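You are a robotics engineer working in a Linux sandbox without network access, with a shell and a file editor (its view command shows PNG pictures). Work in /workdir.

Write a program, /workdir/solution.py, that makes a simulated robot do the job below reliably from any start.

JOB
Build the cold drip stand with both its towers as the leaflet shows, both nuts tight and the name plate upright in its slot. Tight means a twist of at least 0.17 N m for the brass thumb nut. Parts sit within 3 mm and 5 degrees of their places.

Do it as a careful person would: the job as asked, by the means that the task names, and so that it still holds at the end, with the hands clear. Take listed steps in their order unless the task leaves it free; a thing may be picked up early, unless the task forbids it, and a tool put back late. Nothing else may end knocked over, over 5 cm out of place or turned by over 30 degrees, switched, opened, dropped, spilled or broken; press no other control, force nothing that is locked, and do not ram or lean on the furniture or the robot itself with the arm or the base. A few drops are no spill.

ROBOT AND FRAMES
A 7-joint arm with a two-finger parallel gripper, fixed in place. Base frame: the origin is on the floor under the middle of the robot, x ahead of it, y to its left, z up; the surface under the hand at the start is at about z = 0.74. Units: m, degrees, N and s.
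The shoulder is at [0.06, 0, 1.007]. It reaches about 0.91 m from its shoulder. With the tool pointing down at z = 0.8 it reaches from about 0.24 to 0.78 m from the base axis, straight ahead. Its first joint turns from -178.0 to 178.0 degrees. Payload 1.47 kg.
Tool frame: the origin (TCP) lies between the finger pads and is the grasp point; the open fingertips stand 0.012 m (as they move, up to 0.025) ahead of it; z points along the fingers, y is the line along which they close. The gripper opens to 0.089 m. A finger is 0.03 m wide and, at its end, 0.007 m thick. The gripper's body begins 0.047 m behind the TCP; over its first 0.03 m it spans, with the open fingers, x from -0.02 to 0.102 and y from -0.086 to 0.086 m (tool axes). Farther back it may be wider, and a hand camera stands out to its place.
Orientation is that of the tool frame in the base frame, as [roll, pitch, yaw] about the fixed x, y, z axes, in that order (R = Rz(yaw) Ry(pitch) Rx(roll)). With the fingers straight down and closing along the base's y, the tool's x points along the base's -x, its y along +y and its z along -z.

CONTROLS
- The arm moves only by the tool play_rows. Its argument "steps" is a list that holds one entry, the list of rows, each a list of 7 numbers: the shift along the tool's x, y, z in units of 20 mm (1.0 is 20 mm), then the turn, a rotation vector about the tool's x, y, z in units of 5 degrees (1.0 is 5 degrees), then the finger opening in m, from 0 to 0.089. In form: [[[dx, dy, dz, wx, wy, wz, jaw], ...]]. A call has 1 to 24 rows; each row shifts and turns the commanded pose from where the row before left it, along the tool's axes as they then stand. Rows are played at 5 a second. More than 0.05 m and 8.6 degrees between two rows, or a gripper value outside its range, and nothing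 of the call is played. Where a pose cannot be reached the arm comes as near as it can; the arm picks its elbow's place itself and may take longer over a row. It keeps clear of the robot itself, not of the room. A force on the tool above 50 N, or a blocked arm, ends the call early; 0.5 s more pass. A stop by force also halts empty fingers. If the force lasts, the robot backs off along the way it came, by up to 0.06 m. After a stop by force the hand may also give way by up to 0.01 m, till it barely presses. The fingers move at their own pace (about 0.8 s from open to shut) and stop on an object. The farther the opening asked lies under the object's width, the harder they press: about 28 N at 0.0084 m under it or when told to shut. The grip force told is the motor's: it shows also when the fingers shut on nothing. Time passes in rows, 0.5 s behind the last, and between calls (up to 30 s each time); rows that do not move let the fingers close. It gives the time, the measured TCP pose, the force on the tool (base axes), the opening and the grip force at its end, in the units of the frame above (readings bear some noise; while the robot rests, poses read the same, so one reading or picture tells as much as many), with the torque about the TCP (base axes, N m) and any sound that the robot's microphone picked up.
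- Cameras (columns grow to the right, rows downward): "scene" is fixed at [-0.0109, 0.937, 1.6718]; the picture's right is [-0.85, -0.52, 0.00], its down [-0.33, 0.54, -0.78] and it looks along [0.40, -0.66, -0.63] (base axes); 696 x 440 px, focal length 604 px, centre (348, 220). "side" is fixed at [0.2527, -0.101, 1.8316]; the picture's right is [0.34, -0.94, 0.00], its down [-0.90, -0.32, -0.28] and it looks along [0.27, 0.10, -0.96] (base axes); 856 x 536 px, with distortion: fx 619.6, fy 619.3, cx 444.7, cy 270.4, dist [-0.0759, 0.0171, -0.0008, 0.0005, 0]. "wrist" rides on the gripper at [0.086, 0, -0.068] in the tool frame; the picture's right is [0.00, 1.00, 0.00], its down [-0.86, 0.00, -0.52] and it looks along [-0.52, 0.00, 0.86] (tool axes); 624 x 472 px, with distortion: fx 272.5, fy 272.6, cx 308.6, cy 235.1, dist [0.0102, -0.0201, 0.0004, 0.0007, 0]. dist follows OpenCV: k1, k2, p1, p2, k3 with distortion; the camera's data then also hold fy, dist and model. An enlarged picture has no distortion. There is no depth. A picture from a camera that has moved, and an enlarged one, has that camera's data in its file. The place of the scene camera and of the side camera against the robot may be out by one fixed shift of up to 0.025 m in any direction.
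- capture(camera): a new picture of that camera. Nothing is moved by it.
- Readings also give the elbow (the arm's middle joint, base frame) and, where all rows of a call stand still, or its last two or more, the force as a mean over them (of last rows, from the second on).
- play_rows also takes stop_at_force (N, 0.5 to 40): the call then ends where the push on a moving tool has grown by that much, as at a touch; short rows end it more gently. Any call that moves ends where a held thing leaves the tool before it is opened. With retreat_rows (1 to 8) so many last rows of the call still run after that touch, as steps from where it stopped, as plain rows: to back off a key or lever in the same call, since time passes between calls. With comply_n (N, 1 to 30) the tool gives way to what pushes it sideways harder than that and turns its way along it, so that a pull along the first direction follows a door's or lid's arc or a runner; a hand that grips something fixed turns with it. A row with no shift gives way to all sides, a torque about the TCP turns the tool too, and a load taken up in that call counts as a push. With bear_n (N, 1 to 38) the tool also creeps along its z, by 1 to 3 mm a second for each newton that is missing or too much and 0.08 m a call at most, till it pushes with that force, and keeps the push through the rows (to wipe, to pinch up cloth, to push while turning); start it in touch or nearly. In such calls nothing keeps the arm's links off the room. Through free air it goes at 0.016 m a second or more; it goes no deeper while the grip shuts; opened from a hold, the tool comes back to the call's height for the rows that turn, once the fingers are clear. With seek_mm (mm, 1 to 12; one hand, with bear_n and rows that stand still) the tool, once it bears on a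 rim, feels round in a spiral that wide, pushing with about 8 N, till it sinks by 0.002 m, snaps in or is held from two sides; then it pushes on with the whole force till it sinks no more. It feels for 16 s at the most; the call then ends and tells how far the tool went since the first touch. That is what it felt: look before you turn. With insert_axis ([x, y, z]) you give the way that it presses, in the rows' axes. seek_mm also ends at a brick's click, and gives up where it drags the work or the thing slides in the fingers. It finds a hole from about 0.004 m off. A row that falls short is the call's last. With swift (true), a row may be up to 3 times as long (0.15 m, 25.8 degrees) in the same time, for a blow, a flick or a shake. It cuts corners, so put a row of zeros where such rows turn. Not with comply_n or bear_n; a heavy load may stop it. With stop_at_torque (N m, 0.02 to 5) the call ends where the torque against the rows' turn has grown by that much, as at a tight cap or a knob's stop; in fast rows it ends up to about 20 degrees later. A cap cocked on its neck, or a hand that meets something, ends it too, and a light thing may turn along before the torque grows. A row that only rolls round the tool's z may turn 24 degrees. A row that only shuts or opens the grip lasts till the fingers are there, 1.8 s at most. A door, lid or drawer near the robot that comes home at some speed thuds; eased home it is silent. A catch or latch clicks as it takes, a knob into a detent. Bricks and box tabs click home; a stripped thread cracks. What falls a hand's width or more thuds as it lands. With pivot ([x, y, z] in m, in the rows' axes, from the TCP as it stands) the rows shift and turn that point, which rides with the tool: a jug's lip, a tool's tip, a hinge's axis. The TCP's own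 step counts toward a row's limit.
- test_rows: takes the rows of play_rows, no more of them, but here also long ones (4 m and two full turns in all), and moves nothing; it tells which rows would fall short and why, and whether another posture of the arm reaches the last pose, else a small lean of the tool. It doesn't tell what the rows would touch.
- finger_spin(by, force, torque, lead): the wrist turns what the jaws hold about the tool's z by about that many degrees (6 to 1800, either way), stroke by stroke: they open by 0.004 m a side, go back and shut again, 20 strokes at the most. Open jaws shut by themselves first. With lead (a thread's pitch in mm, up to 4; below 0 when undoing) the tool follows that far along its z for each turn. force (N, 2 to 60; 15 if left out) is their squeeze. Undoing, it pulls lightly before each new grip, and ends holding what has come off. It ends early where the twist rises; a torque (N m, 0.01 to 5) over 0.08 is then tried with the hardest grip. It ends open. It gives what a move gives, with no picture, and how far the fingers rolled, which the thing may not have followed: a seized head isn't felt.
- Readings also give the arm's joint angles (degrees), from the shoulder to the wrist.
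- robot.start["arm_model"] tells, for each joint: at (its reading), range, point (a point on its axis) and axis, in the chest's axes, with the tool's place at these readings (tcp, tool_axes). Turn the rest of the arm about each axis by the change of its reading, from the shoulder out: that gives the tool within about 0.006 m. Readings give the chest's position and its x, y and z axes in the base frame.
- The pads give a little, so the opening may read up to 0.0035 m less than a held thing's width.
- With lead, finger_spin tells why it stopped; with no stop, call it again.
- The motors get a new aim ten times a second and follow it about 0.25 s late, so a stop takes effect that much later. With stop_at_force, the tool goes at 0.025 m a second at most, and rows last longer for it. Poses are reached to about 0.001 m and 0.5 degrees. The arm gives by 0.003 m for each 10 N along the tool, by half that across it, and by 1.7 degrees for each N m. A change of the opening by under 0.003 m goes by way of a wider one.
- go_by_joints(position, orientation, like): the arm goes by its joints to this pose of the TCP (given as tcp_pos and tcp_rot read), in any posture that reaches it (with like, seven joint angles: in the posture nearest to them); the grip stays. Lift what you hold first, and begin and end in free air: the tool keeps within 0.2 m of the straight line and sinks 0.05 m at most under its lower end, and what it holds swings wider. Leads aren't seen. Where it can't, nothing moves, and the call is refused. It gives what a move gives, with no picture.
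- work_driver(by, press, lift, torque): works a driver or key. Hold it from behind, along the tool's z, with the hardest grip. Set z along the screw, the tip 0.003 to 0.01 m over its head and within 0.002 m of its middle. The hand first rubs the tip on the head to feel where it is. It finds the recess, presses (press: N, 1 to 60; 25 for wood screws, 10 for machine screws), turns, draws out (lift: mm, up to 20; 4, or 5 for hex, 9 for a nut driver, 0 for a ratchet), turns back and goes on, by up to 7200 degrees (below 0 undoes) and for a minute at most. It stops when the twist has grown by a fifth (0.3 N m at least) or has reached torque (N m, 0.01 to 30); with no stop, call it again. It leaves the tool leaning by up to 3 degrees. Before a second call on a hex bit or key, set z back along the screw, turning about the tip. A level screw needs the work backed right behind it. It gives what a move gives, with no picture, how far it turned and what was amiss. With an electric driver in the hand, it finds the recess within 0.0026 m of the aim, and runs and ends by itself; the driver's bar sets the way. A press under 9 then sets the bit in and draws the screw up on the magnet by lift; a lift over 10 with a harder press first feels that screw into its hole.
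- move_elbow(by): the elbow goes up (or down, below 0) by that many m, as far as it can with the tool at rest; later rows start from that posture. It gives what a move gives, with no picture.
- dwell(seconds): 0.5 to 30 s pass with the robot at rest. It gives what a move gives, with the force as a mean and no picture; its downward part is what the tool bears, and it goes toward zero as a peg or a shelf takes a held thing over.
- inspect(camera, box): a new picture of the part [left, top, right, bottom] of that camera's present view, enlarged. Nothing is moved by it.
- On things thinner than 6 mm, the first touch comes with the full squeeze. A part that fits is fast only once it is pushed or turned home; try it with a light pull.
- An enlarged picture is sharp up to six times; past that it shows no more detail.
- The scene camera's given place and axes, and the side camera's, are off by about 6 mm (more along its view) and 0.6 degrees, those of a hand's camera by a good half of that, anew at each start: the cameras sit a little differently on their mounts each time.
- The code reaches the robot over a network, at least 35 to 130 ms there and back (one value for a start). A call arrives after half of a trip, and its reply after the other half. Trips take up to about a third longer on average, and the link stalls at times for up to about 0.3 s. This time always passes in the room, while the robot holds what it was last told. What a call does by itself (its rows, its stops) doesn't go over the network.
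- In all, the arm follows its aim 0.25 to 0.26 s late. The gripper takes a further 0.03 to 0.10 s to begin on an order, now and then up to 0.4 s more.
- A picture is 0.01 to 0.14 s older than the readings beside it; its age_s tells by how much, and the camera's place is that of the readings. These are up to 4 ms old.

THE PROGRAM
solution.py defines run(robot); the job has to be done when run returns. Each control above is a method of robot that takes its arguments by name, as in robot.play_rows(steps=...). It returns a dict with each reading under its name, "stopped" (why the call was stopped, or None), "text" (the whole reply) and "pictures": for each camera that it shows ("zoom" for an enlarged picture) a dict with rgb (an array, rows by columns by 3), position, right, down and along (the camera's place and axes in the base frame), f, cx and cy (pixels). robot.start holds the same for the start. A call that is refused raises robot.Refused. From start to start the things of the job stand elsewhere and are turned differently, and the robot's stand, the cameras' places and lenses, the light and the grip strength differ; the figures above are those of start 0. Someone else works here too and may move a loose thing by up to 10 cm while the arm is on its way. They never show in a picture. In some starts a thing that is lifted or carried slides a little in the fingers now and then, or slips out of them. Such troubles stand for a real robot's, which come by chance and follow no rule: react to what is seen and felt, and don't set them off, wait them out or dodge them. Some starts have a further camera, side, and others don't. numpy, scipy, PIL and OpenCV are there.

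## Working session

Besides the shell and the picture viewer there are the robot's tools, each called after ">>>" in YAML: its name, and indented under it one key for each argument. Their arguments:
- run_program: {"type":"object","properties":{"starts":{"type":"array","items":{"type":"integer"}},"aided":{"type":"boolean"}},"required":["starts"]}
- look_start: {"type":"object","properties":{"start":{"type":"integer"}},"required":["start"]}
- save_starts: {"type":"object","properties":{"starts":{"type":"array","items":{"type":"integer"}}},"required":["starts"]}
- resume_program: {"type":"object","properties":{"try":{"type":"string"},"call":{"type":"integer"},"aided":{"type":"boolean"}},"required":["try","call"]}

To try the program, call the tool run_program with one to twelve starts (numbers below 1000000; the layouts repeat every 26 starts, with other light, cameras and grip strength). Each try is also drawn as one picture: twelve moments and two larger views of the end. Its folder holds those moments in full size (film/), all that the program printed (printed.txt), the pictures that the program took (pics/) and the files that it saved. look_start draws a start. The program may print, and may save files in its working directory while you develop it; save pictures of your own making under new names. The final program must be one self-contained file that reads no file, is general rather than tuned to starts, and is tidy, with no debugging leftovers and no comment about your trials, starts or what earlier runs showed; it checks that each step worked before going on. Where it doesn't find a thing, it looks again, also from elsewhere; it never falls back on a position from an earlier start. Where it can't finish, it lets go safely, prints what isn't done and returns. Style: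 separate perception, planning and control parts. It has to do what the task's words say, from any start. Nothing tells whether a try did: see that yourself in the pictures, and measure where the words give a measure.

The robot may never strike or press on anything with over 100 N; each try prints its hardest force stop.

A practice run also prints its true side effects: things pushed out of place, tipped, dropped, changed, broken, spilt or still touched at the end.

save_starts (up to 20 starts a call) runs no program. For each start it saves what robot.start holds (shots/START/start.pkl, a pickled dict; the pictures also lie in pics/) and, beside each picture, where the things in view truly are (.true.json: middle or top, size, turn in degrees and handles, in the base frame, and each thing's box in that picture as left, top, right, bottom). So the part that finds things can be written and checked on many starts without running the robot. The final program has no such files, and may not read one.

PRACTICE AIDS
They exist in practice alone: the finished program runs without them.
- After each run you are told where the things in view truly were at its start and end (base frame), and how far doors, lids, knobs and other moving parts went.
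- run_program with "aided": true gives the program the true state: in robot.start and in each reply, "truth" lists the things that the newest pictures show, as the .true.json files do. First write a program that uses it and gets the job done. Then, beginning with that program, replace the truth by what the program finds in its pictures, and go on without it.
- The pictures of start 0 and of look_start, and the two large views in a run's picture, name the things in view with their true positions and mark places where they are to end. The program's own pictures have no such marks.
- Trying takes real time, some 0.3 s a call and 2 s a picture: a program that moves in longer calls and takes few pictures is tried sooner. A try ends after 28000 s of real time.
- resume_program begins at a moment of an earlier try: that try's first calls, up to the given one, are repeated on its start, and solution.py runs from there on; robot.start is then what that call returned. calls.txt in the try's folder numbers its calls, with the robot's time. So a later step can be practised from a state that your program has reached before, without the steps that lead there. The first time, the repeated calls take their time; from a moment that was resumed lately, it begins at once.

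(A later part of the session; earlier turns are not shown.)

```bash
cd /workdir; cat src/c_planning.py
```

```text
# ======================================================================================
# Planning
# ======================================================================================

FINGER_PLAY = 0.016     # by how much the fingers open wider than a part to take it
RELEASE_PLAY = 0.012    # and to let it go
LOOK_AHEAD = 0.020      # from the hand's lowest point down to a part's top when it is looked at
GRASP_GAP, SET_DOWN_GAP, TRAVEL_GAP = 0.005, 0.008, 0.020
NEAREST, FARTHEST = 0.15, UPPER_ARM + FOREARM - 0.010     # from the shoulder to the wrist
NEAREST_LEVEL = 0.084
MOST_TWIST, MOST_ROLL = 160, 25
RIGHTINGS = ((-28, 95), (-28, 80), (-15, 80), (-28, 65), (-15, 65))     # lean at the pick, and turn after it
LEAFLET_SURFACE = np.array([(x, *(share * np.array(LEAFLET_TOP)))
                            for x in spaced(-LEAFLET_HALF_WIDTH, LEAFLET_HALF_WIDTH, 0.012)
                            for share in spaced(0, 1, 0.04)])


class Polar(NamedTuple):
    """A pose of the tool as seen from the shoulder. The twist is its yaw against the bearing."""
    distance: float
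    bearing: float
    twist: float = 0.0
    lean: float = 0.0
    roll: float = 0.0

    def at(self, z):
        x, y = carried(frame(SHOULDER, self.bearing), (self.distance, 0, 0))[:2]
        return tool_pose((x, y, z), self.bearing + self.twist, self.lean, self.roll)


def polar(pose):
    x, y = pose[:2, 3] - SHOULDER[:2]
    bearing, yaw, lean, roll = np.degrees(np.arctan2(
        [y, pose[1, 0], pose[2, 0], -pose[2, 1]], [x, pose[0, 0], np.hypot(*pose[:2, 0]), -pose[2, 2]]))
    return Polar(np.hypot(x, y), bearing, wrapped(yaw - bearing), lean, roll)


def arm_joints(tool):
    """Flange, wrist and elbow for a pose of the tool, with the elbow straight up."""
    axis = tool[:3, 2]
    flange = tool[:3, 3] - WRIST_BACK * axis
    forearm = (flange - SHOULDER) * (1, 1, 0)
    for _ in range(3):
        aside = forearm - (forearm @ axis) * axis
        wrist = flange - WRIST_ASIDE * aside / np.linalg.norm(aside)
        span = wrist - SHOULDER
        level, length = np.hypot(*span[:2]), np.linalg.norm(span)
        outward = np.array([span[0], span[1], 0]) / level
        bend = np.arccos(np.clip((UPPER_ARM ** 2 + length ** 2 - FOREARM ** 2) / (2 * UPPER_ARM * length), -1, 1))
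        rise = np.arctan2(span[2], level) + bend
        elbow = SHOULDER + UPPER_ARM * (np.cos(rise) * outward + np.sin(rise) * UP)
        slope = np.arctan2(wrist[2] - elbow[2], (wrist - elbow) @ outward) - FOREARM_KINK
        forearm = np.cos(slope) * outward + np.sin(slope) * UP
    return flange, wrist, elbow


def in_reach(tool):
    span = arm_joints(tool)[1] - SHOULDER
    return NEAREST < np.linalg.norm(span) < FARTHEST and np.linalg.norm(span[:2]) > NEAREST_LEVEL


def drawn_in(way, z):
    """A polar pose at a height, drawn toward the shoulder as far as is needed to reach it."""
    while way.distance > 0.4 and not in_reach(way.at(z)):
        way = way._replace(distance=way.distance - 0.004)
    return way.at(z)


@dataclass
class Hand:
    """The fingers' opening and, if they hold one, the part's kind and its pose in the tool frame."""
    opening: float
    kind: Kind = None
    hold: np.ndarray = None

    def hang(self, tool):
        """How far the lowest point of hand and held part lies under the TCP."""
        points = corners(np.r_[finger_boxes(self.opening), PALM_BOXES])
        if self.kind is not None:
            points = np.r_[points, Part(self.kind, self.hold).points]
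        return -(points @ tool[2, :3]).min()

    def above(self, tool, z):
        """The pose moved up or down until its lowest point is at a height."""
        return raised(tool, z + self.hang(tool) - tool[2, 3])


def box_gap(points, boxes):
    """The least distance of points in the tool frame from boxes or their mirrors."""
    points = np.abs(points) * (0, 1, 0) + points * (1, 0, 1)
    outside = np.maximum(np.maximum(boxes[:, 0] - points[:, None], points[:, None] - boxes[:, 1]), 0)
    return np.sqrt(np.einsum("ijk,ijk->ij", outside, outside).min(initial=1))


class Room:
    """All that the arm has to keep clear of: the table, and points on what stands on it."""

    def __init__(self, scene):
        rods = np.concatenate([lattice([x], [y], spaced(0, ROD_TOP, 0.006)) for x, y in RODS])
        self.points = np.concatenate(
            [carried(scene.leaflet, LEAFLET_SURFACE), carried(scene.stand, rods)]
            + [part.points for part in scene.known()]).astype(np.float32)

    def gap(self, tool, hand):
        """The least distance of hand, arm and held part from the room, less what each must keep extra."""
        local = (self.points - tool[:3, 3].astype(np.float32)) @ tool[:3, :3].astype(np.float32)
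        local = local[(np.abs(local) < (0.18, 0.14, 0.22)).all(1)]
        gaps = [box_gap(local, finger_boxes(hand.opening)), box_gap(local, PALM_BOXES) - 0.004,
                carried(tool, corners(PALM_BOXES))[:, 2].min() - TABLE_Z]
        if hand.kind is not None:
            gaps.append(Part(hand.kind, hand.hold).gap_to(local).min(initial=1))
        flange, wrist, elbow = arm_joints(tool)
        neck = tool[:3, 3] - 0.17 * tool[:3, 2]
        high = self.points[self.points[:, 2] > min(wrist[2], neck[2]) - 0.1]
        for start, end, radius in ((neck, flange, 0.050), (flange, wrist, 0.060), (wrist, elbow, 0.065)):
            share = np.clip((high - start) @ (end - start) / np.sum((end - start) ** 2), 0, 1)
            distances = np.linalg.norm(high - start - share[:, None] * (end - start), axis=1)
            gaps.append(distances.min(initial=start[2] - TABLE_Z) - radius)
        return min(gaps)

    def shaft_gap(self, tool, hand, height, least):
        """The least gap on the way straight down to a pose; the search ends once it is under least."""
        gap = np.inf
        for rise in spaced(0, height, 0.03):
            pose = raised(tool, rise)
            gap = min(gap, self.gap(pose, hand) if in_reach(pose) else -1)
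            if gap < least:
                break
        return gap


@dataclass(eq=False)
class Grasp:
    """The pose of a part in the tool frame, and its width between the pads."""
    hold: np.ndarray
    width: float

    @property
    def opening(self):
        return min(WIDEST, self.width + FINGER_PLAY)

    def tool(self, part):
        return part.pose @ np.linalg.inv(self.hold)

    def lookout(self, part):
        """The pose from which the part is looked at before it is gripped."""
        return Hand(self.opening).above(self.tool(part), part.top + LOOK_AHEAD)

    def taken(self, part, tool):
        """The hand once its fingers, at the measured pose, have centred the part and turned it into line."""
        x, _, z = (np.linalg.inv(tool) @ self.tool(part))[:3, 3]
        return Hand(self.width, part.kind, frame((x, 0, z), pitch=turn_between(tool, self.tool(part))[1]) @ self.hold)


def reach_down(point, yaw, lean, width):
    """The tool pose whose pads reach down to a point. With a lean, it lies toward their lower corner."""
    pose, tip = tool_pose((0, 0, 0), yaw, lean), fingertip(width)
    x, y, _ = carried(pose, (-PAD_HALF_WIDTH * np.clip(lean / 50, -1, 1), 0, tip))
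    drop = tip * np.cos(np.radians(lean)) + PAD_HALF_WIDTH * abs(np.sin(np.radians(lean)))
    return shifted(pose, np.add(point, (-x, -y, drop)))


def top_grasp(kind, yaw, lean=0.0, width=None, bite=None):
    """A grasp of an upright part, with the yaw and the lean in the part's frame."""
    width, bite = width or kind.width, bite or kind.bite
    return Grasp(np.linalg.inv(reach_down((0, 0, kind.height - bite), yaw, lean, width)), width)


def building_grasps(part):
    """Grasps with which a part can be put into its place."""
    if part.has_fallen:
        return []
    return [top_grasp(part.kind, yaw) for yaw in range(0, 360, 10 if part.kind.is_round else 180)]


def lying_grasps(part, turn, leans):
    """Grasps round the waist of a fallen part, with the camera turned from the side of its top."""
    kind, (low, high) = part.kind, part.kind.waist
    heading = np.degrees(np.arctan2(part.pose[1, 2], part.pose[0, 2]))
    grasps = []
    for lean, height in lattice(leans, [(low + high) / 2, high if tilt_of(part.pose) < 135 else low]):
        waist, width = carried(part.pose, (0, 0, height)), kind.width_at(height)
        bite = min(0.010, waist[2] - max(part.bottom, TABLE_Z) - 0.002)
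        hold = np.linalg.inv(reach_down(waist - (0, 0, bite), heading + turn, lean, width)) @ part.pose
        grasps += [Grasp(hold @ frame(yaw=spin), width) for spin in range(0, 360, 20 if kind.is_round else 360)]
    return grasps


def righting_grasps(part):
    """Grasps that bring a part a step nearer to its place."""
    return lying_grasps(part, 0, [RIGHTINGS[0][0]]) if part.has_fallen else building_grasps(part)


def moving_grasps(part):
    """Grasps that only serve to move a part on the table."""
    kind = part.kind
    if part.has_fallen:
        return [grasp for turn in (0, 180) for grasp in lying_grasps(part, turn, [0, 15, -15, 30, 45])]
    if kind.is_round:
        ways = [(polar(part.pose).bearing - yaw_of(part.pose) + twist, kind.width) for twist in range(-150, 165, 15)]
    else:
        ways = [(0, kind.width), (180, kind.width), (90, kind.span), (270, kind.span)]
    return [top_grasp(kind, yaw, lean, width, kind.deep_bite) for lean in (0, 10, -10, 20, -20, 30, -30, 38, 44, 50, 55)
            for yaw, width in ways]


def best_grasp(scene, part, grasps, twist=0.0):
    """The grasp with most room, least lean and least turning of the wrist; None if none is clear."""
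    room, best, least_cost = Room(scene.without(part)), None, np.inf
    for grasp in grasps:
        tool = grasp.tool(part)
        way = polar(tool)
        cost = abs(way.lean) / 15 + abs(way.roll) / 8 + abs(way.twist - twist) / 120
        if cost >= least_cost or abs(way.roll) > MOST_ROLL or abs(way.twist) > MOST_TWIST:
            continue
        if (Hand(grasp.opening).hang(tool) > tool[2, 3] - TABLE_Z
                or box_gap(Part(part.kind, grasp.hold).points, PALM_BOXES) < 0.003):
            continue
        gap = room.shaft_gap(tool, Hand(grasp.opening), grasp.lookout(part)[2, 3] - tool[2, 3] + 0.02, GRASP_GAP)
        cost += 200 * max(0.0, 0.022 - gap)
        if gap >= GRASP_GAP and cost < least_cost:
            best, least_cost = grasp, cost
    return best


def scene_at_turn(scene, kind):
    """The scene as it will be when the last part of a kind is fetched."""
    earlier = LEAFLET_ORDER[:LEAFLET_ORDER.index(kind)]
    built = [(other, seat) for other in earlier for seat in other.seats]
    built += [(kind, seat) for seat in kind.seats if len(kind.seats) > 1]
    return replace(scene, built=built, loose=[part for part in scene.loose if part.kind not in earlier])


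def will_be_shut_in(scene, part):
    """Whether the growing stand will stand in the way of picking the part up."""
    in_front = scene.base().gap_to(part.middle) > 0.22 and polar(part.pose).distance < polar(scene.stand).distance
    if in_front or part.is_on_stand:
        return False
    later = scene_at_turn(scene, part.kind)
    if best_grasp(later, part, building_grasps(part)):
        return False
    grasps = moving_grasps(part)
    now, then = (best_grasp(state, part, grasps) for state in (replace(later, built=scene.built), later))
    return now is not None and then is not now


def free_spot(scene, part, hand, tilt, away_from=None):
    """The tool pose at which a part can be let go at a tilt so that it can be picked up in its turn."""
    others, kind = scene.without(part), part.kind
    upright_lean = np.degrees(np.arctan2(hand.hold[0, 2], -hand.hold[2, 2]))
    lean = upright_lean - np.copysign(tilt, upright_lean)
    lowered = hand.above(tool_pose((0, 0, 0), 0, lean), TABLE_Z)
    if (carried(lowered, corners(PALM_BOXES))[:, 2].min() < TABLE_Z + SET_DOWN_GAP
            or Part(kind, lowered @ hand.hold).bottom > TABLE_Z + 0.008):
        return None

    half = np.array(scene.table_size) / 2
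    spots = carried(scene.table, lattice(spaced(-half[0], half[0], 0.02), spaced(-half[1], half[1], 0.02), [0]))
    distances, radius = np.linalg.norm(spots[:, :2] - SHOULDER[:2], axis=1), kind.size[1] / 2
    space = np.min([other.gap_to(spots) for other in others.known()], 0) - radius
    nearest, farthest, margin = (0.36, 0.62, 0.07) if part.has_fallen else (0.28, 0.68, 0.03)
    usable = scene.on_table(spots, radius + margin) & (distances > nearest) & (distances < farthest) & (space > 0.02)
    if away_from is not None:
        usable &= away_from.gap_to(spots) > 0.15
    costs = np.linalg.norm(spots - part.middle, axis=1) + 6 * np.maximum(0, 0.055 - space)

    twist = polar(part.pose @ np.linalg.inv(hand.hold)).twist
    twists = np.copysign(90, [twist, -twist]) if part.has_fallen else [twist]
    room, later = Room(others), scene_at_turn(others, kind)
    for spot in spots[usable][np.argsort(costs[usable])]:
        for twist in twists:
            tool = frame(yaw=polar(frame(spot)).bearing + twist) @ lowered
            tool = shifted(tool, (spot - Part(kind, tool @ hand.hold).middle) * (1, 1, 0))
            moved = Part(kind, tool @ hand.hold).settled()
            if (scene.on_table(moved.points, 0.02).all()
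                    and room.shaft_gap(tool, hand, 0.09, SET_DOWN_GAP) >= SET_DOWN_GAP
                    and all(best_grasp(state, moved, righting_grasps(moved)) for state in (later, others))):
                return tool
    return None


@dataclass
class Move:
    """A part, its grasp, and the tool pose at which it is set down."""
    part: Part
    grasp: Grasp
    release: np.ndarray


def plan_move(scene, part, away_from=None):
    """How to stand a part up or to bring it where it can be gripped better; None if there is no way."""
    tilt = tilt_of(part.pose) if part.has_fallen else 0.0
    ways = [(lying_grasps(part, 0, [lean]), max(0.0, tilt - turn)) for lean, turn in RIGHTINGS
            if part.has_fallen and part.kind.rest_tilt(max(0.0, tilt - turn)) < max(1, tilt - 30)]
    for grasps, tilt_after in ways + [(moving_grasps(part), tilt)]:
        grasp = best_grasp(scene, part, grasps)
        if grasp is not None:
            release = free_spot(scene, part, Hand(grasp.opening, part.kind, grasp.hold), tilt_after, away_from)
            if release is not None:
                return Move(part, grasp, release)
    return None


def plan_access(scene, part):
    """The move of a part, or else of a neighbour that keeps the hand from it; None if there is none."""
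    neighbours = sorted(scene.without(part).loose, key=lambda other: other.gap_to(part.middle))[:8]
    groups = [[other] for other in neighbours] + [neighbours[:count] for count in range(2, len(neighbours) + 1)]
    blockers = (other for group in groups if best_grasp(scene.without(*group), part, moving_grasps(part))
                for other in group)
    return plan_move(scene, part) or next(filter(None, (plan_move(scene, other, part) for other in blockers)), None)


def placement(scene, seat, hand, twist):
    """The tool pose that brings the held part to its seat, with the fingers closing across the stand."""
    beside = [part for part in scene.built_parts() if apart(part.pose, seat) > 0.001] + scene.loose
    room = Room(replace(scene, built=[], loose=beside))

    def cost(tool):
        gap, way = room.gap(tool, Hand(hand.kind.width + RELEASE_PLAY)), polar(tool)
        return 400 * max(0.0, 0.012 - gap) + abs(way.twist - twist) / 120 + 9 * (abs(way.twist) > MOST_TWIST)

    tool = np.linalg.inv(hand.hold)
    return min((seat @ frame(yaw=turn - yaw_of(tool)) @ tool for turn in (0, 180)), key=cost)


def grasp_in_place(scene, part, twist):
    """The grasp of a part on the stand, as if it had just been put there."""
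    hand = Hand(part.kind.width, part.kind, top_grasp(part.kind, 0).hold)
    return Grasp(np.linalg.inv(placement(scene.without(part), part.pose, hand, twist)) @ part.pose, hand.opening)


def travel_floor(scene, hand):
    """The height at which hand and held part pass over every loose part, wherever it is."""
    tallest = max([part.kind.height for part in scene.loose] + [CARAFE.height if hand.kind is None else 0])
    return TABLE_Z + tallest + TRAVEL_GAP


def route(room, start, goal, hand, floor):
    """Legs of poses from start to goal: up, round the shoulder over all that is in the way, and down.

    Between the first leg and the last, hand and part stay above the floor. Without a room, that is all.
    """
    first, last = polar(start), polar(goal)
    change = Polar(*np.abs(np.subtract(last, first)))
    level = np.hypot(change.distance, np.radians(change.bearing) * max(first.distance, last.distance))
    count = int(max(level / 0.025, (change.bearing + change.twist) / 8, (change.lean + change.roll) / 4)) + 2
    stations = [Polar(*values) for values in np.linspace(first, last, count)]
    needed = np.array([max(floor + hand.hang(station.at(0)), min(start[2, 3], goal[2, 3])) for station in stations])
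    needed[0], needed[-1] = max(needed[0], start[2, 3]), max(needed[-1], goal[2, 3])

    @cache
    def is_clear(index, z):
        return room is None or room.gap(drawn_in(stations[index], z), hand) >= TRAVEL_GAP

    for _ in range(60):
        heights = ndimage.maximum_filter1d(needed, 3)
        heights = np.minimum(np.maximum.accumulate(heights), np.maximum.accumulate(heights[::-1])[::-1])
        heights = (heights - 0.03 * np.abs(np.arange(count)[:, None] - np.arange(count))).max(1)
        low = np.array([not is_clear(index, z) for index, z in enumerate(heights)])
        if not low.any():
            poses = [drawn_in(station, z) for station, z in zip(stations, heights)]
            return [start, poses[0]], poses, [poses[-1], goal]
        needed[low] = heights[low] + 0.01
    return None


def survey_poses(scene, offset):
    """Poses from which the hand camera sees the whole table, shifted along it by the offset."""
    along = np.array([-1, -1 / 3, 1 / 3, 1]) * scene.table_size[0] / 3 + offset
    poses = []
    for spot in [(x, -0.18) for x in along] + [(x, 0.08) for x in along[::-1]]:
        distance, bearing = polar(scene.table @ frame((*spot, 0)))[:2]
        reachable = np.clip(distance, 0.42, 0.76)
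        lean = 15 + np.degrees(np.arctan2(distance - reachable, 0.43))
        poses.append(Polar(reachable, bearing, 0, lean).at(TABLE_Z + 0.43) @ frame(-CAMERA_AT))
    return poses


def close_poses(scene, site):
    """Views of a site from three sides, from as low as the room allows even with the next part built in."""
    room = Room(replace(scene, built=scene.built + scene.left_to_do()[:1]))
    distance, bearing = polar(frame(site))[:2]
    poses = []
    for twist in (-90, 0, 90):
        choices = [drawn_in(Polar(max(distance, 0.27), bearing, twist), z) for z in TABLE_Z + spaced(0.20, 0.36, 0.02)]
        poses.append(next((pose for pose in choices if room.gap(pose, Hand(WIDEST)) > 0.04), choices[-1]))
    return poses
```

```bash
cd /workdir; cat src/d_control.py
```

```text
# ======================================================================================
# Control
# ======================================================================================

SURVEY_BOX, CLOSE_BOX = [104, 0, 520, 314], [130, 125, 490, 397]
SQUEEZE = 0.012         # by how much the opening asked lies under a held part's width
NUT_PITCH_MM, NUT_TORQUE = 1.0, 0.22


class Mishap(Exception):
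    """A step didn't work, but may if it is tried again."""


def line(start, goal, step=0.04, turn_step=8.0):
    """Evenly spaced poses after the start, up to the goal."""
    shift, turn = goal[:3, 3] - start[:3, 3], turn_between(start, goal)
    count = int(max(np.linalg.norm(shift) / step, np.linalg.norm(turn) / turn_step)) + 1
    poses = [shifted(start, shift * (i + 1) / count) for i in range(count)]
    for i, pose in enumerate(poses):
        pose[:3, :3] = start[:3, :3] @ Rotation.from_rotvec(turn * (i + 1) / count, degrees=True).as_matrix()
    return poses


class Aim:
    """A Kalman filter for the robot's commanded pose: rows shift it, and readings scatter about it."""
    SCATTER = np.diag([0.001] * 3 + [0.004] * 3) ** 2

    def __init__(self, pose):
        self.pose, self.doubt = pose, 2 * self.SCATTER

    def follow(self, goal, measured):
        x, y, z = goal[:3, 3] - self.pose[:3, 3]
        lever = np.eye(6)
        lever[:3, 3:] = [[0, z, -y], [-z, 0, x], [y, -x, 0]]
        doubt = lever @ self.doubt @ lever.T + 0.02 * self.SCATTER
        gain = doubt @ np.linalg.inv(doubt + self.SCATTER)
        error = gain @ np.r_[measured[:3, 3] - goal[:3, 3],
                             Rotation.from_matrix(measured[:3, :3] @ goal[:3, :3].T).as_rotvec()]
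        self.pose, self.doubt = shifted(goal, error[:3]), doubt - gain @ doubt
        self.pose[:3, :3] = Rotation.from_rotvec(error[3:]).as_matrix() @ goal[:3, :3]

    def halt(self, measured):
        """Takes the measured position as the commanded one, as after a stop on a straight way."""
        self.pose = shifted(self.pose, measured[:3, 3] - self.pose[:3, 3])
        self.doubt[:3, :3] += self.SCATTER[:3, :3]


class Arm:
    def __init__(self, robot):
        self.robot, self.mount = robot, Mount()
        self.hand, self.jaw = Hand(WIDEST), WIDEST
        self.read(robot.start)
        self.aim = Aim(self.pose)

    def read(self, reply):
        self.reply, self.opening = reply, reply["gripper_width"]
        self.pose = frame(reply["tcp_pos"], *reply["tcp_rot"][::-1])

    def look(self, box):
        picture = self.robot.inspect(camera="wrist", box=box)["pictures"]["zoom"]
        dev_shot(self, picture)  # DEV
        return View(picture, self.pose, self.opening, self.mount)

    def play(self, poses, **options):
        """Moves through the poses, and tells whether the last was reached without a stop."""
        for first in range(0, len(poses), 24):
            batch = poses[first:first + 24]
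            rows = [np.r_[(np.linalg.inv(a) @ b)[:3, 3] / 0.02, turn_between(a, b) / 5, self.jaw].tolist()
                    for a, b in zip([self.aim.pose] + batch, batch)]
            self.read(self.robot.play_rows(steps=[rows], **options))
            dev_move(self, batch, options)  # DEV
            if (self.reply["stopped"] or np.linalg.norm(self.pose[:3, 3] - batch[-1][:3, 3]) > 0.008
                    or np.linalg.norm(turn_between(self.pose, batch[-1])) > 4):
                if "stop_at_force" in options:
                    self.aim.halt(self.pose)
                else:
                    self.aim = Aim(self.pose)
                return False
            if first + 24 < len(poses):
                self.aim.pose = batch[-1]
            else:
                self.aim.follow(batch[-1], self.pose)
        return True

    def travel(self, legs):
        """Moves along the legs, with a short rest after each so that no corner is cut."""
        poses = []
        for leg in legs:
            if len(leg) > 2 or not np.allclose(leg[0], leg[1], atol=0.001):
                poses += [pose for a, b in zip(leg, leg[1:]) for pose in line(a, b)] + [leg[-1]]
        arrived = self.play(poses or [legs[-1][-1]])
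        self.check_hold()
        if not arrived:
            raise Mishap(f"the arm didn't get where it was going ({self.reply['stopped']})")

    def rise(self, height, step=0.015):
        goal = raised(self.aim.pose, height)
        self.play(line(self.aim.pose, goal, step) + [goal])

    def feel_toward(self, goal, force):
        """Goes straight from the measured pose to the goal, and tells whether something was touched before it."""
        self.aim = Aim(self.pose)
        return not self.play(line(self.pose, goal, 0.006), stop_at_force=force, comply_n=20)

    def line_up(self, goal):
        """Comes down toward a goal in short steps, until the reading shows no level error."""
        self.play(line(self.aim.pose, raised(goal, 0.009), 0.008))
        for height in spaced(0.0075, 0, 0.0015):
            self.feel_toward(raised(goal, height), 5)
            if apart(self.pose, goal) < 0.0004:
                break

    def seek(self):
        """Bears down on a rim and feels round until the held part sinks."""
        self.play([self.aim.pose] * 3, bear_n=8, seek_mm=4)
        self.aim = Aim(self.pose)

    def elbow_has_strayed(self):
        return abs(self.reply["joint angles"][2]) > 30

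    def straighten_elbow(self):
        joints, way = self.reply["joint angles"], polar(self.pose)
        with suppress(self.robot.Refused):
            self.read(self.robot.go_by_joints(position=self.reply["tcp_pos"], orientation=self.reply["tcp_rot"],
                                              like=[way.bearing, joints[1], 0, joints[3], 0, joints[5], -way.twist]))
            print('    straighten', joints, self.reply['joint angles'], self.reply['t'])  # DEV
            self.aim = Aim(self.pose)

    def set_jaw(self, opening):
        self.jaw = float(np.clip(opening, 0, WIDEST))
        self.play([self.aim.pose])

    def grip(self, width):
        """Shuts the fingers, and tells whether they hold something of that width."""
        self.set_jaw(width - SQUEEZE)
        return -0.004 < self.opening - width < 0.003

    def release(self, opening):
        self.hand = Hand(min(opening, WIDEST))
        self.set_jaw(opening)

    def held(self):
        return Part(self.hand.kind, self.pose @ self.hand.hold)

    def check_hold(self):
        if self.hand.kind is not None and self.opening < self.jaw + 0.003:
            name, self.hand = self.hand.kind.name, Hand(self.jaw)
            raise Mishap(f"the {name} slipped out of the fingers")

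    def spin_nut(self):
        """Runs the held nut down its thread until the twist rises. The fingers end open."""
        self.hand = Hand(NUT.width + RELEASE_PLAY)
        self.jaw = self.hand.opening
        for _ in range(5):
            self.read(self.robot.finger_spin(by=1800, force=15, torque=NUT_TORQUE, lead=NUT_PITCH_MM))
            print('    spin', self.reply['fingers rolled'], self.reply['tcp_pos'], self.reply['tcp_rot'], self.reply['stopped'], self.reply['t'])  # DEV
            if self.reply["stopped"]:
                break
        self.aim = Aim(self.pose)

    def twist_nut(self):
        """Turns the gripped nut in small steps until it is tight, and gives the twist that it took."""
        twists = []
        for _ in range(40):
            self.play([self.aim.pose @ frame(yaw=1.5)])
            twists.append(self.reply["moment"][2])
            if len(twists) >= 3 and np.mean(twists[-3:]) >= NUT_TORQUE:
                break
        print('    twists', twists)  # DEV
        return np.convolve(twists, np.ones(3) / 3, "valid").max()
```

```bash
cd /workdir; cat src/e_job.py
```

```text
# ======================================================================================
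# The job
# ======================================================================================

SURVEY_OFFSETS = (0.0, 0.10, -0.10)
STACKED = (GLASS, BASKET, VALVE, TANK, LID)
HOVER = 0.022           # from a held part's foot down to what it goes into, while it is looked at
SEATED = 0.0025         # how far over its seat a part may come to rest
TIGHT = 0.17
MISHAPS_PER_STEP = 6


class Job:
    def __init__(self, robot):
        self.arm = Arm(robot)
        self.scene = Scene(*find_table(robot.start["pictures"]["scene"]))
        self.off_centre = {}    # for each tower, how far its topmost part sits from its axis

    # ---- Moving

    def go_to(self, goal, floor=None):
        arm = self.arm
        if arm.hand.kind is None and arm.elbow_has_strayed():
            way = polar(arm.pose)
            self.follow_route(Polar(np.clip(way.distance, 0.4, 0.5), way.bearing, way.twist).at(TABLE_Z + 0.40), floor)
            arm.straighten_elbow()
        self.follow_route(goal, floor)

    def follow_route(self, goal, floor):
        scene, arm = self.scene, self.arm
        if scene.stand is None:
            legs = route(None, arm.aim.pose, goal, arm.hand, TABLE_Z + 0.32)
        else:
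            legs = route(Room(scene), arm.aim.pose, goal, arm.hand, floor or travel_floor(scene, arm.hand))
        if legs is None:
            raise Mishap("there is no clear way for the arm")
        arm.travel(legs)

    # ---- Looking round

    def views_from(self, poses, box):
        self.arm.release(WIDEST)
        views = []
        for pose in poses:
            self.go_to(pose, TABLE_Z + 0.17)
            views.append(self.arm.look(box))
        return views

    def close_views(self, site):
        views = self.views_from(close_poses(self.scene, site), SURVEY_BOX)
        for view in views:
            view.hide_leaflet(self.scene.leaflet)
        return views

    def place_stand(self, survey):
        """Finds table, leaflet and stand in the survey, and tells whether that worked.

        The stand is then measured from close by, and while it is bare the camera is calibrated on it.
        """
        scene, mount = self.scene, None if self.scene.built else self.arm.mount
        if scene.leaflet is None:
            scene.table, scene.table_size = TableMap(survey, scene.table, np.add(scene.table_size, 0.1)).table()
            scene.leaflet = TableMap(survey, scene.table, scene.table_size).leaflet()
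        stand = None if scene.leaflet is None else find_stand(map_of(survey, scene), scene)
        if stand is not None:
            scene.stand = fit_stand(survey, replace(scene, stand=stand), mount)
            scene.stand = fit_stand(survey + self.close_views(scene.stand[:3, 3]), scene, mount)
            print('stand', scene.stand[:2, 3] * 1000, yaw_of(scene.stand), 'mount', self.arm.mount.error * 1000)  # DEV
        return stand is not None

    def examine(self, site):
        """Looks at a site from three sides, and notes a missing part that is there in any attitude."""
        scene = self.scene
        views = [view.without(scene.known()) for view in self.close_views(site)]
        area, found = TableMap(views, frame((*site[:2], TABLE_Z)), (0.16, 0.16)), []
        for kind in set(scene.missing()):
            middles = [middle for middle in area.patches(scene, kind, 1) if np.hypot(*(middle - site)[:2]) > 0.012]
            found += [find_lying(views, kind, middle) for middle in [site] + middles]
        score, part = max(found, key=lambda item: item[0], default=(0, None))
        if score > 0.43:
            scene.loose.append(part)

    def examine_seat(self):
        """Notes the part whose turn it is if it has come to rest on the stand."""
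        kind, seat = self.scene.left_to_do()[0]
        pose = self.scene.seat_pose(kind, seat)
        part = find_landed(self.close_views(pose[:3, 3]), kind, pose)
        if part is not None:
            self.scene.loose.append(part)

    def find_missing(self, survey, earlier):
        """Adds the upright parts in the survey, and examines newcomers, poor matches and odd patches."""
        scene = self.scene
        found = find_parts(map_of(survey, scene), scene)
        scene.loose += found
        for part, score in found.items():
            stayed = any(other.kind is part.kind and apart(other.pose, part.pose) < 0.004 for other in earlier)
            print('    found', part.kind.name, (part.pose[:2, 3] * 1000).round(), '%.2f' % score, stayed)  # DEV
            if score < 0.5 or (earlier and not stayed):
                scene.loose.remove(part)
                self.examine(part.middle)
        if earlier and scene.left_to_do()[0][0] in scene.missing() and not any(part.is_on_stand for part in scene.loose):
            self.examine_seat()
        for kind in set(scene.missing()):
            views = [view.without(scene.known()) for view in survey]
            for site in map_of(views, scene).patches(scene, kind, scene.missing().count(kind) + 1):
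                if kind in scene.missing() and all(part.gap_to(site) > 0 for part in scene.loose):
                    self.examine(site)

    def take_stock(self):
        """Finds leaflet, stand and loose parts, with further rounds of views while anything is missing."""
        scene, survey, placed = self.scene, [], False
        earlier = list(scene.loose)
        for offset in SURVEY_OFFSETS:
            survey += self.views_from(survey_poses(scene, offset), SURVEY_BOX)
            if not placed:
                placed = self.place_stand(survey)
                scene.loose = [] if placed else scene.loose
            if placed:
                self.find_missing(survey, earlier)
                print('stock', len(scene.loose), 'missing', [kind.name for kind in scene.missing()])  # DEV
                if not scene.missing():
                    return
        if not placed:
            raise Mishap("the stand's base wasn't found")

    # ---- Picking and setting down

    def approach(self, part, grasp):
        self.arm.jaw = self.arm.hand.opening = grasp.opening
        self.go_to(grasp.lookout(part))

    def take(self, part, grasp):
        """Goes down from the lookout and grips a part."""
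        arm, name, tool = self.arm, part.kind.name, grasp.tool(part)
        arm.play(line(arm.aim.pose, raised(grasp.lookout(part), 0.006 - LOOK_AHEAD), 0.01))
        if arm.feel_toward(tool, 6) and arm.pose[2, 3] > tool[2, 3] + 0.002:
            raise Mishap(f"the fingers met something beside the {name}")
        if not arm.grip(grasp.width):
            raise Mishap(f"the fingers didn't get hold of the {name}")
        self.scene.loose.remove(part)
        arm.hand = grasp.taken(part, arm.pose)

    def pick(self, part, grasp):
        """Looks at a part from close by, grips it and lifts it."""
        self.approach(part, grasp)
        pose = locate(self.arm.look(CLOSE_BOX), part)
        if pose is None:
            raise Mishap(f"the {part.kind.name} isn't where it was")
        part.pose = pose
        self.take(part, grasp)
        self.arm.rise((grasp.lookout(part) - grasp.tool(part))[2, 3])
        self.arm.check_hold()

    def set_down(self, release):
        """Lowers the held part onto the table by touch and lets it go."""
        arm = self.arm
        self.go_to(raised(release, 0.025))
        arm.feel_toward(raised(release, -0.004), 4)
        arm.check_hold()
        part = arm.held().settled()
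        arm.release(arm.hand.opening + FINGER_PLAY)
        self.scene.loose.append(part)
        arm.rise(arm.hand.above(arm.pose, part.top + LOOK_AHEAD)[2, 3] - arm.pose[2, 3])

    def make(self, move):
        print('  move', move.part.kind.name, (move.part.pose[:3, 3] * 1000).round(), 'tilt %.0f' % tilt_of(move.part.pose), np.array(polar(move.grasp.tool(move.part))), '->', np.array(polar(move.release)))  # DEV
        self.pick(move.part, move.grasp)
        self.set_down(move.release)

    def clear_the_way(self):
        """Moves the parts that the growing stand would shut in."""
        for part in list(self.scene.loose):
            move = plan_move(self.scene, part) if will_be_shut_in(self.scene, part) else None
            if move is not None:
                self.make(move)

    def fetch(self, kind, seat):
        """Picks a part of the kind from above, after standing it up or moving it or a neighbour if need be."""
        scene = self.scene
        for _ in range(8):
            parts = sorted((part for part in scene.loose if part.kind is kind), key=lambda part: apart(part.pose, seat))
            if not parts:
                raise Mishap(f"no {kind.name} was found")
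            for part in parts:
                grasp = best_grasp(scene, part, building_grasps(part), polar(self.arm.pose).twist)
                if grasp is not None:
                    return self.pick(part, grasp)
            move = next(filter(None, (plan_access(scene, part) for part in parts)), None)
            if move is None:
                break
            self.make(move)
        raise Mishap(f"the {kind.name} can't be reached")

    def empty_hand(self):
        """Sets a held part down on a free spot, or takes the empty fingers off what they touch."""
        arm = self.arm
        if arm.hand.kind is not None:
            part = arm.held()
            release = free_spot(self.scene, part, arm.hand, 0.0)
            if release is None:
                raise Mishap(f"there is no free spot for the {part.kind.name}")
            self.set_down(release)
        else:
            arm.release(arm.opening + RELEASE_PLAY)
            arm.rise(0.05, 0.005)

    # ---- Building

    def rest_pose(self, kind, seat):
        """Where a part is lowered to: in line with the part under it, but drawn a little toward the axis."""
        offset = self.off_centre.get(seat, np.zeros(3))
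        pull = 0.0 if kind is DISC else min(1.0, 0.0004 / (np.linalg.norm(offset) + 1e-9))
        return shifted(raised(self.scene.seat_pose(kind, seat), kind.let_go), offset * (1 - pull))

    def insert(self, seat):
        """Brings the held part to its seat: a nut onto its thread, and a disc over its ledge."""
        arm, scene, kind = self.arm, self.scene, self.arm.hand.kind
        rest, entry = self.rest_pose(kind, seat), kind.entry - kind.seat - kind.let_go
        for _ in range(4):
            self.go_to(raised(placement(scene, rest, arm.hand, polar(arm.pose).twist), entry + HOVER))
            view = arm.look(CLOSE_BOX)
            if len(scene.built) < 2 and not shows_base(view.without([arm.held()]), scene):
                raise Mishap("the stand's base isn't where it was")
            arm.hand.hold = hold_in(view, kind, arm.hand.hold)
            arm.line_up(raised(placement(scene, rest, arm.hand, polar(arm.pose).twist), entry + 0.003))
            if self.sink(seat):
                return
        raise Mishap(f"the {kind.name} doesn't go into its place")

    def sink(self, seat):
        """Feels the held part into its seat and tells whether it went in; if not, it is drawn out again."""
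        kind = self.arm.hand.kind
        rest, entry = self.rest_pose(kind, seat), kind.entry - kind.seat - kind.let_go
        short = self.lower(rest)
        if SEATED < short < entry + SEATED and kind is not DISC:
            self.arm.seek()
            short = self.lower(rest)
        if -0.0035 - kind.let_go < short < SEATED:
            return True
        self.arm.rise(entry + HOVER - short, 0.003)
        return False

    def lower(self, rest):
        """Lowers the held part as long as it gives way, and tells how far it stays over the rest pose."""
        arm, kind = self.arm, self.arm.hand.kind
        beyond, force = {DISC: (0.0, 3), COLUMN: (0.005, 10)}.get(kind, (0.005, 5))
        short = arm.held().pose[2, 3] - rest[2, 3]
        while True:
            arm.feel_toward(raised(arm.pose, -short - beyond), force)
            arm.check_hold()
            before, short = short, arm.held().pose[2, 3] - rest[2, 3]
            print('    short %.1f' % (short * 1000), ((arm.held().pose - rest)[:2, 3] * 1000).round(1))  # DEV
            if short < SEATED or before - short < 0.007:
                return short

    def centre(self, seat):
        """Slides the seated part, within its play, onto the axis of its tower."""
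        arm = self.arm
        for _ in range(2):
            offset = (self.scene.seat_pose(arm.hand.kind, seat) - arm.held().pose)[:3, 3] * (1, 1, 0)
            if np.linalg.norm(offset) > 0.0007:
                arm.feel_toward(shifted(arm.pose, offset), 3)
        print('    centred', ((arm.held().pose - self.scene.seat_pose(arm.hand.kind, seat))[:3, 3] * 1000).round(1))  # DEV

    def tighten(self, seat):
        """Spins the held nut down, then grips it anew and twists it until the wrist feels that it is tight."""
        arm, nut = self.arm, Part(NUT, self.scene.seat_pose(NUT, seat))
        if DEV_SKIP: return arm.release(NUT.width + RELEASE_PLAY)  # DEV
        tool = top_grasp(NUT, polar(nut.pose).bearing + 30 - yaw_of(nut.pose)).tool(nut)
        taken = 0.0
        for _ in range(4):
            if taken < TIGHT / 2:
                arm.spin_nut()
            arm.play(line(arm.aim.pose, raised(tool, 0.003), 0.01))
            arm.feel_toward(tool, 6)
            taken = arm.twist_nut() if arm.grip(NUT.width) else 0.0
            arm.release(NUT.width + RELEASE_PLAY)
            if taken > TIGHT + 0.01:
                return
        raise Mishap("the thumb nut doesn't get tight")

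    def press_disc(self, seat):
        """Presses the disc flat onto its ledge with the shut fingers, and checks its height."""
        arm, disc = self.arm, Part(DISC, self.scene.seat_pose(DISC, seat))
        arm.rise(0.015)
        arm.set_jaw(0)
        tool = arm.hand.above(arm.aim.pose, disc.top)
        for force in (4, 8):
            arm.feel_toward(raised(tool, -0.004), force)
            print('    disc %.1f' % ((arm.pose - tool)[2, 3] * 1000))  # DEV
            if abs(arm.pose[2, 3] - tool[2, 3]) < SEATED:
                return
        raise Mishap("the spreader disc doesn't lie flat")

    def check_seat(self, kind, seat):
        """Looks at a part that was just put in its place, and notes how it sits."""
        arm, part = self.arm, Part(kind, self.scene.seat_pose(kind, seat))
        arm.rise(arm.hand.above(arm.pose, part.top + LOOK_AHEAD)[2, 3] - arm.pose[2, 3])
        found = pose_near(arm.look(CLOSE_BOX), kind, part.pose)
        if DEV_SKIP and kind is NUT: return  # DEV
        if found is None or tilt_of(found) > 5 or (kind is not DISC and apart(found, part.pose) > 0.003):
            raise Mishap(f"the {kind.name} doesn't sit in its place")
        if kind in STACKED:
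            self.off_centre[seat] = (found - part.pose)[:3, 3] * (1, 1, 0)

    def reseat(self, part, seat):
        """Takes hold of a part that rests on the stand and works it into its seat; a disc is left to be pressed."""
        grasp = grasp_in_place(self.scene, part, polar(self.arm.pose).twist)
        if part.kind is DISC:
            self.scene.loose.remove(part)
            return self.approach(Part(DISC, self.scene.seat_pose(DISC, seat)), grasp)
        self.approach(part, grasp)
        self.take(part, grasp)
        if not self.sink(seat):
            self.insert(seat)

    def install(self, kind, seat):
        landed = next((part for part in self.scene.loose if part.kind is kind and part.is_on_stand), None)
        if landed is None:
            self.fetch(kind, self.scene.seat_pose(kind, seat))
            self.insert(seat)
        else:
            self.reseat(landed, seat)
        if kind in STACKED:
            self.centre(seat)
        if kind is NUT:
            self.tighten(seat)
        else:
            self.arm.release(kind.width + RELEASE_PLAY)
        if kind is DISC:
            self.press_disc(seat)
        self.check_seat(kind, seat)
        self.scene.built.append((kind, seat))

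    def build(self):
        """Works through the leaflet, and after each mishap takes stock anew."""
        scene, mishaps = self.scene, Counter()
        while scene.left_to_do():
            try:
                if mishaps:
                    self.empty_hand()
                self.take_stock()
                self.clear_the_way()
                while scene.left_to_do():
                    self.install(*scene.left_to_do()[0])
            except Mishap as mishap:
                step = scene.left_to_do()[0]
                mishaps[step] += 1
                if mishaps[step] == MISHAPS_PER_STEP:
                    raise
                print(f"Looking again: {mishap}.")
                dev_mishap(self, step, mishap)  # DEV

    def withdraw(self):
        self.empty_hand()
        self.go_to(Polar(0.33, polar(self.scene.table).bearing).at(TABLE_Z + 0.38))


def run(robot):
    job = Job(robot)
    for stage in (job.build, job.withdraw):
        try:
            stage()
        except (Mishap, robot.Refused) as reason:
            print(f"Stopped: {reason}.")
    left = job.scene.left_to_do()
    print("Not done: " + ", ".join(kind.name for kind, _ in left) if left else "The stand is built.")
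    print('=' * 1100)  # DEV
```

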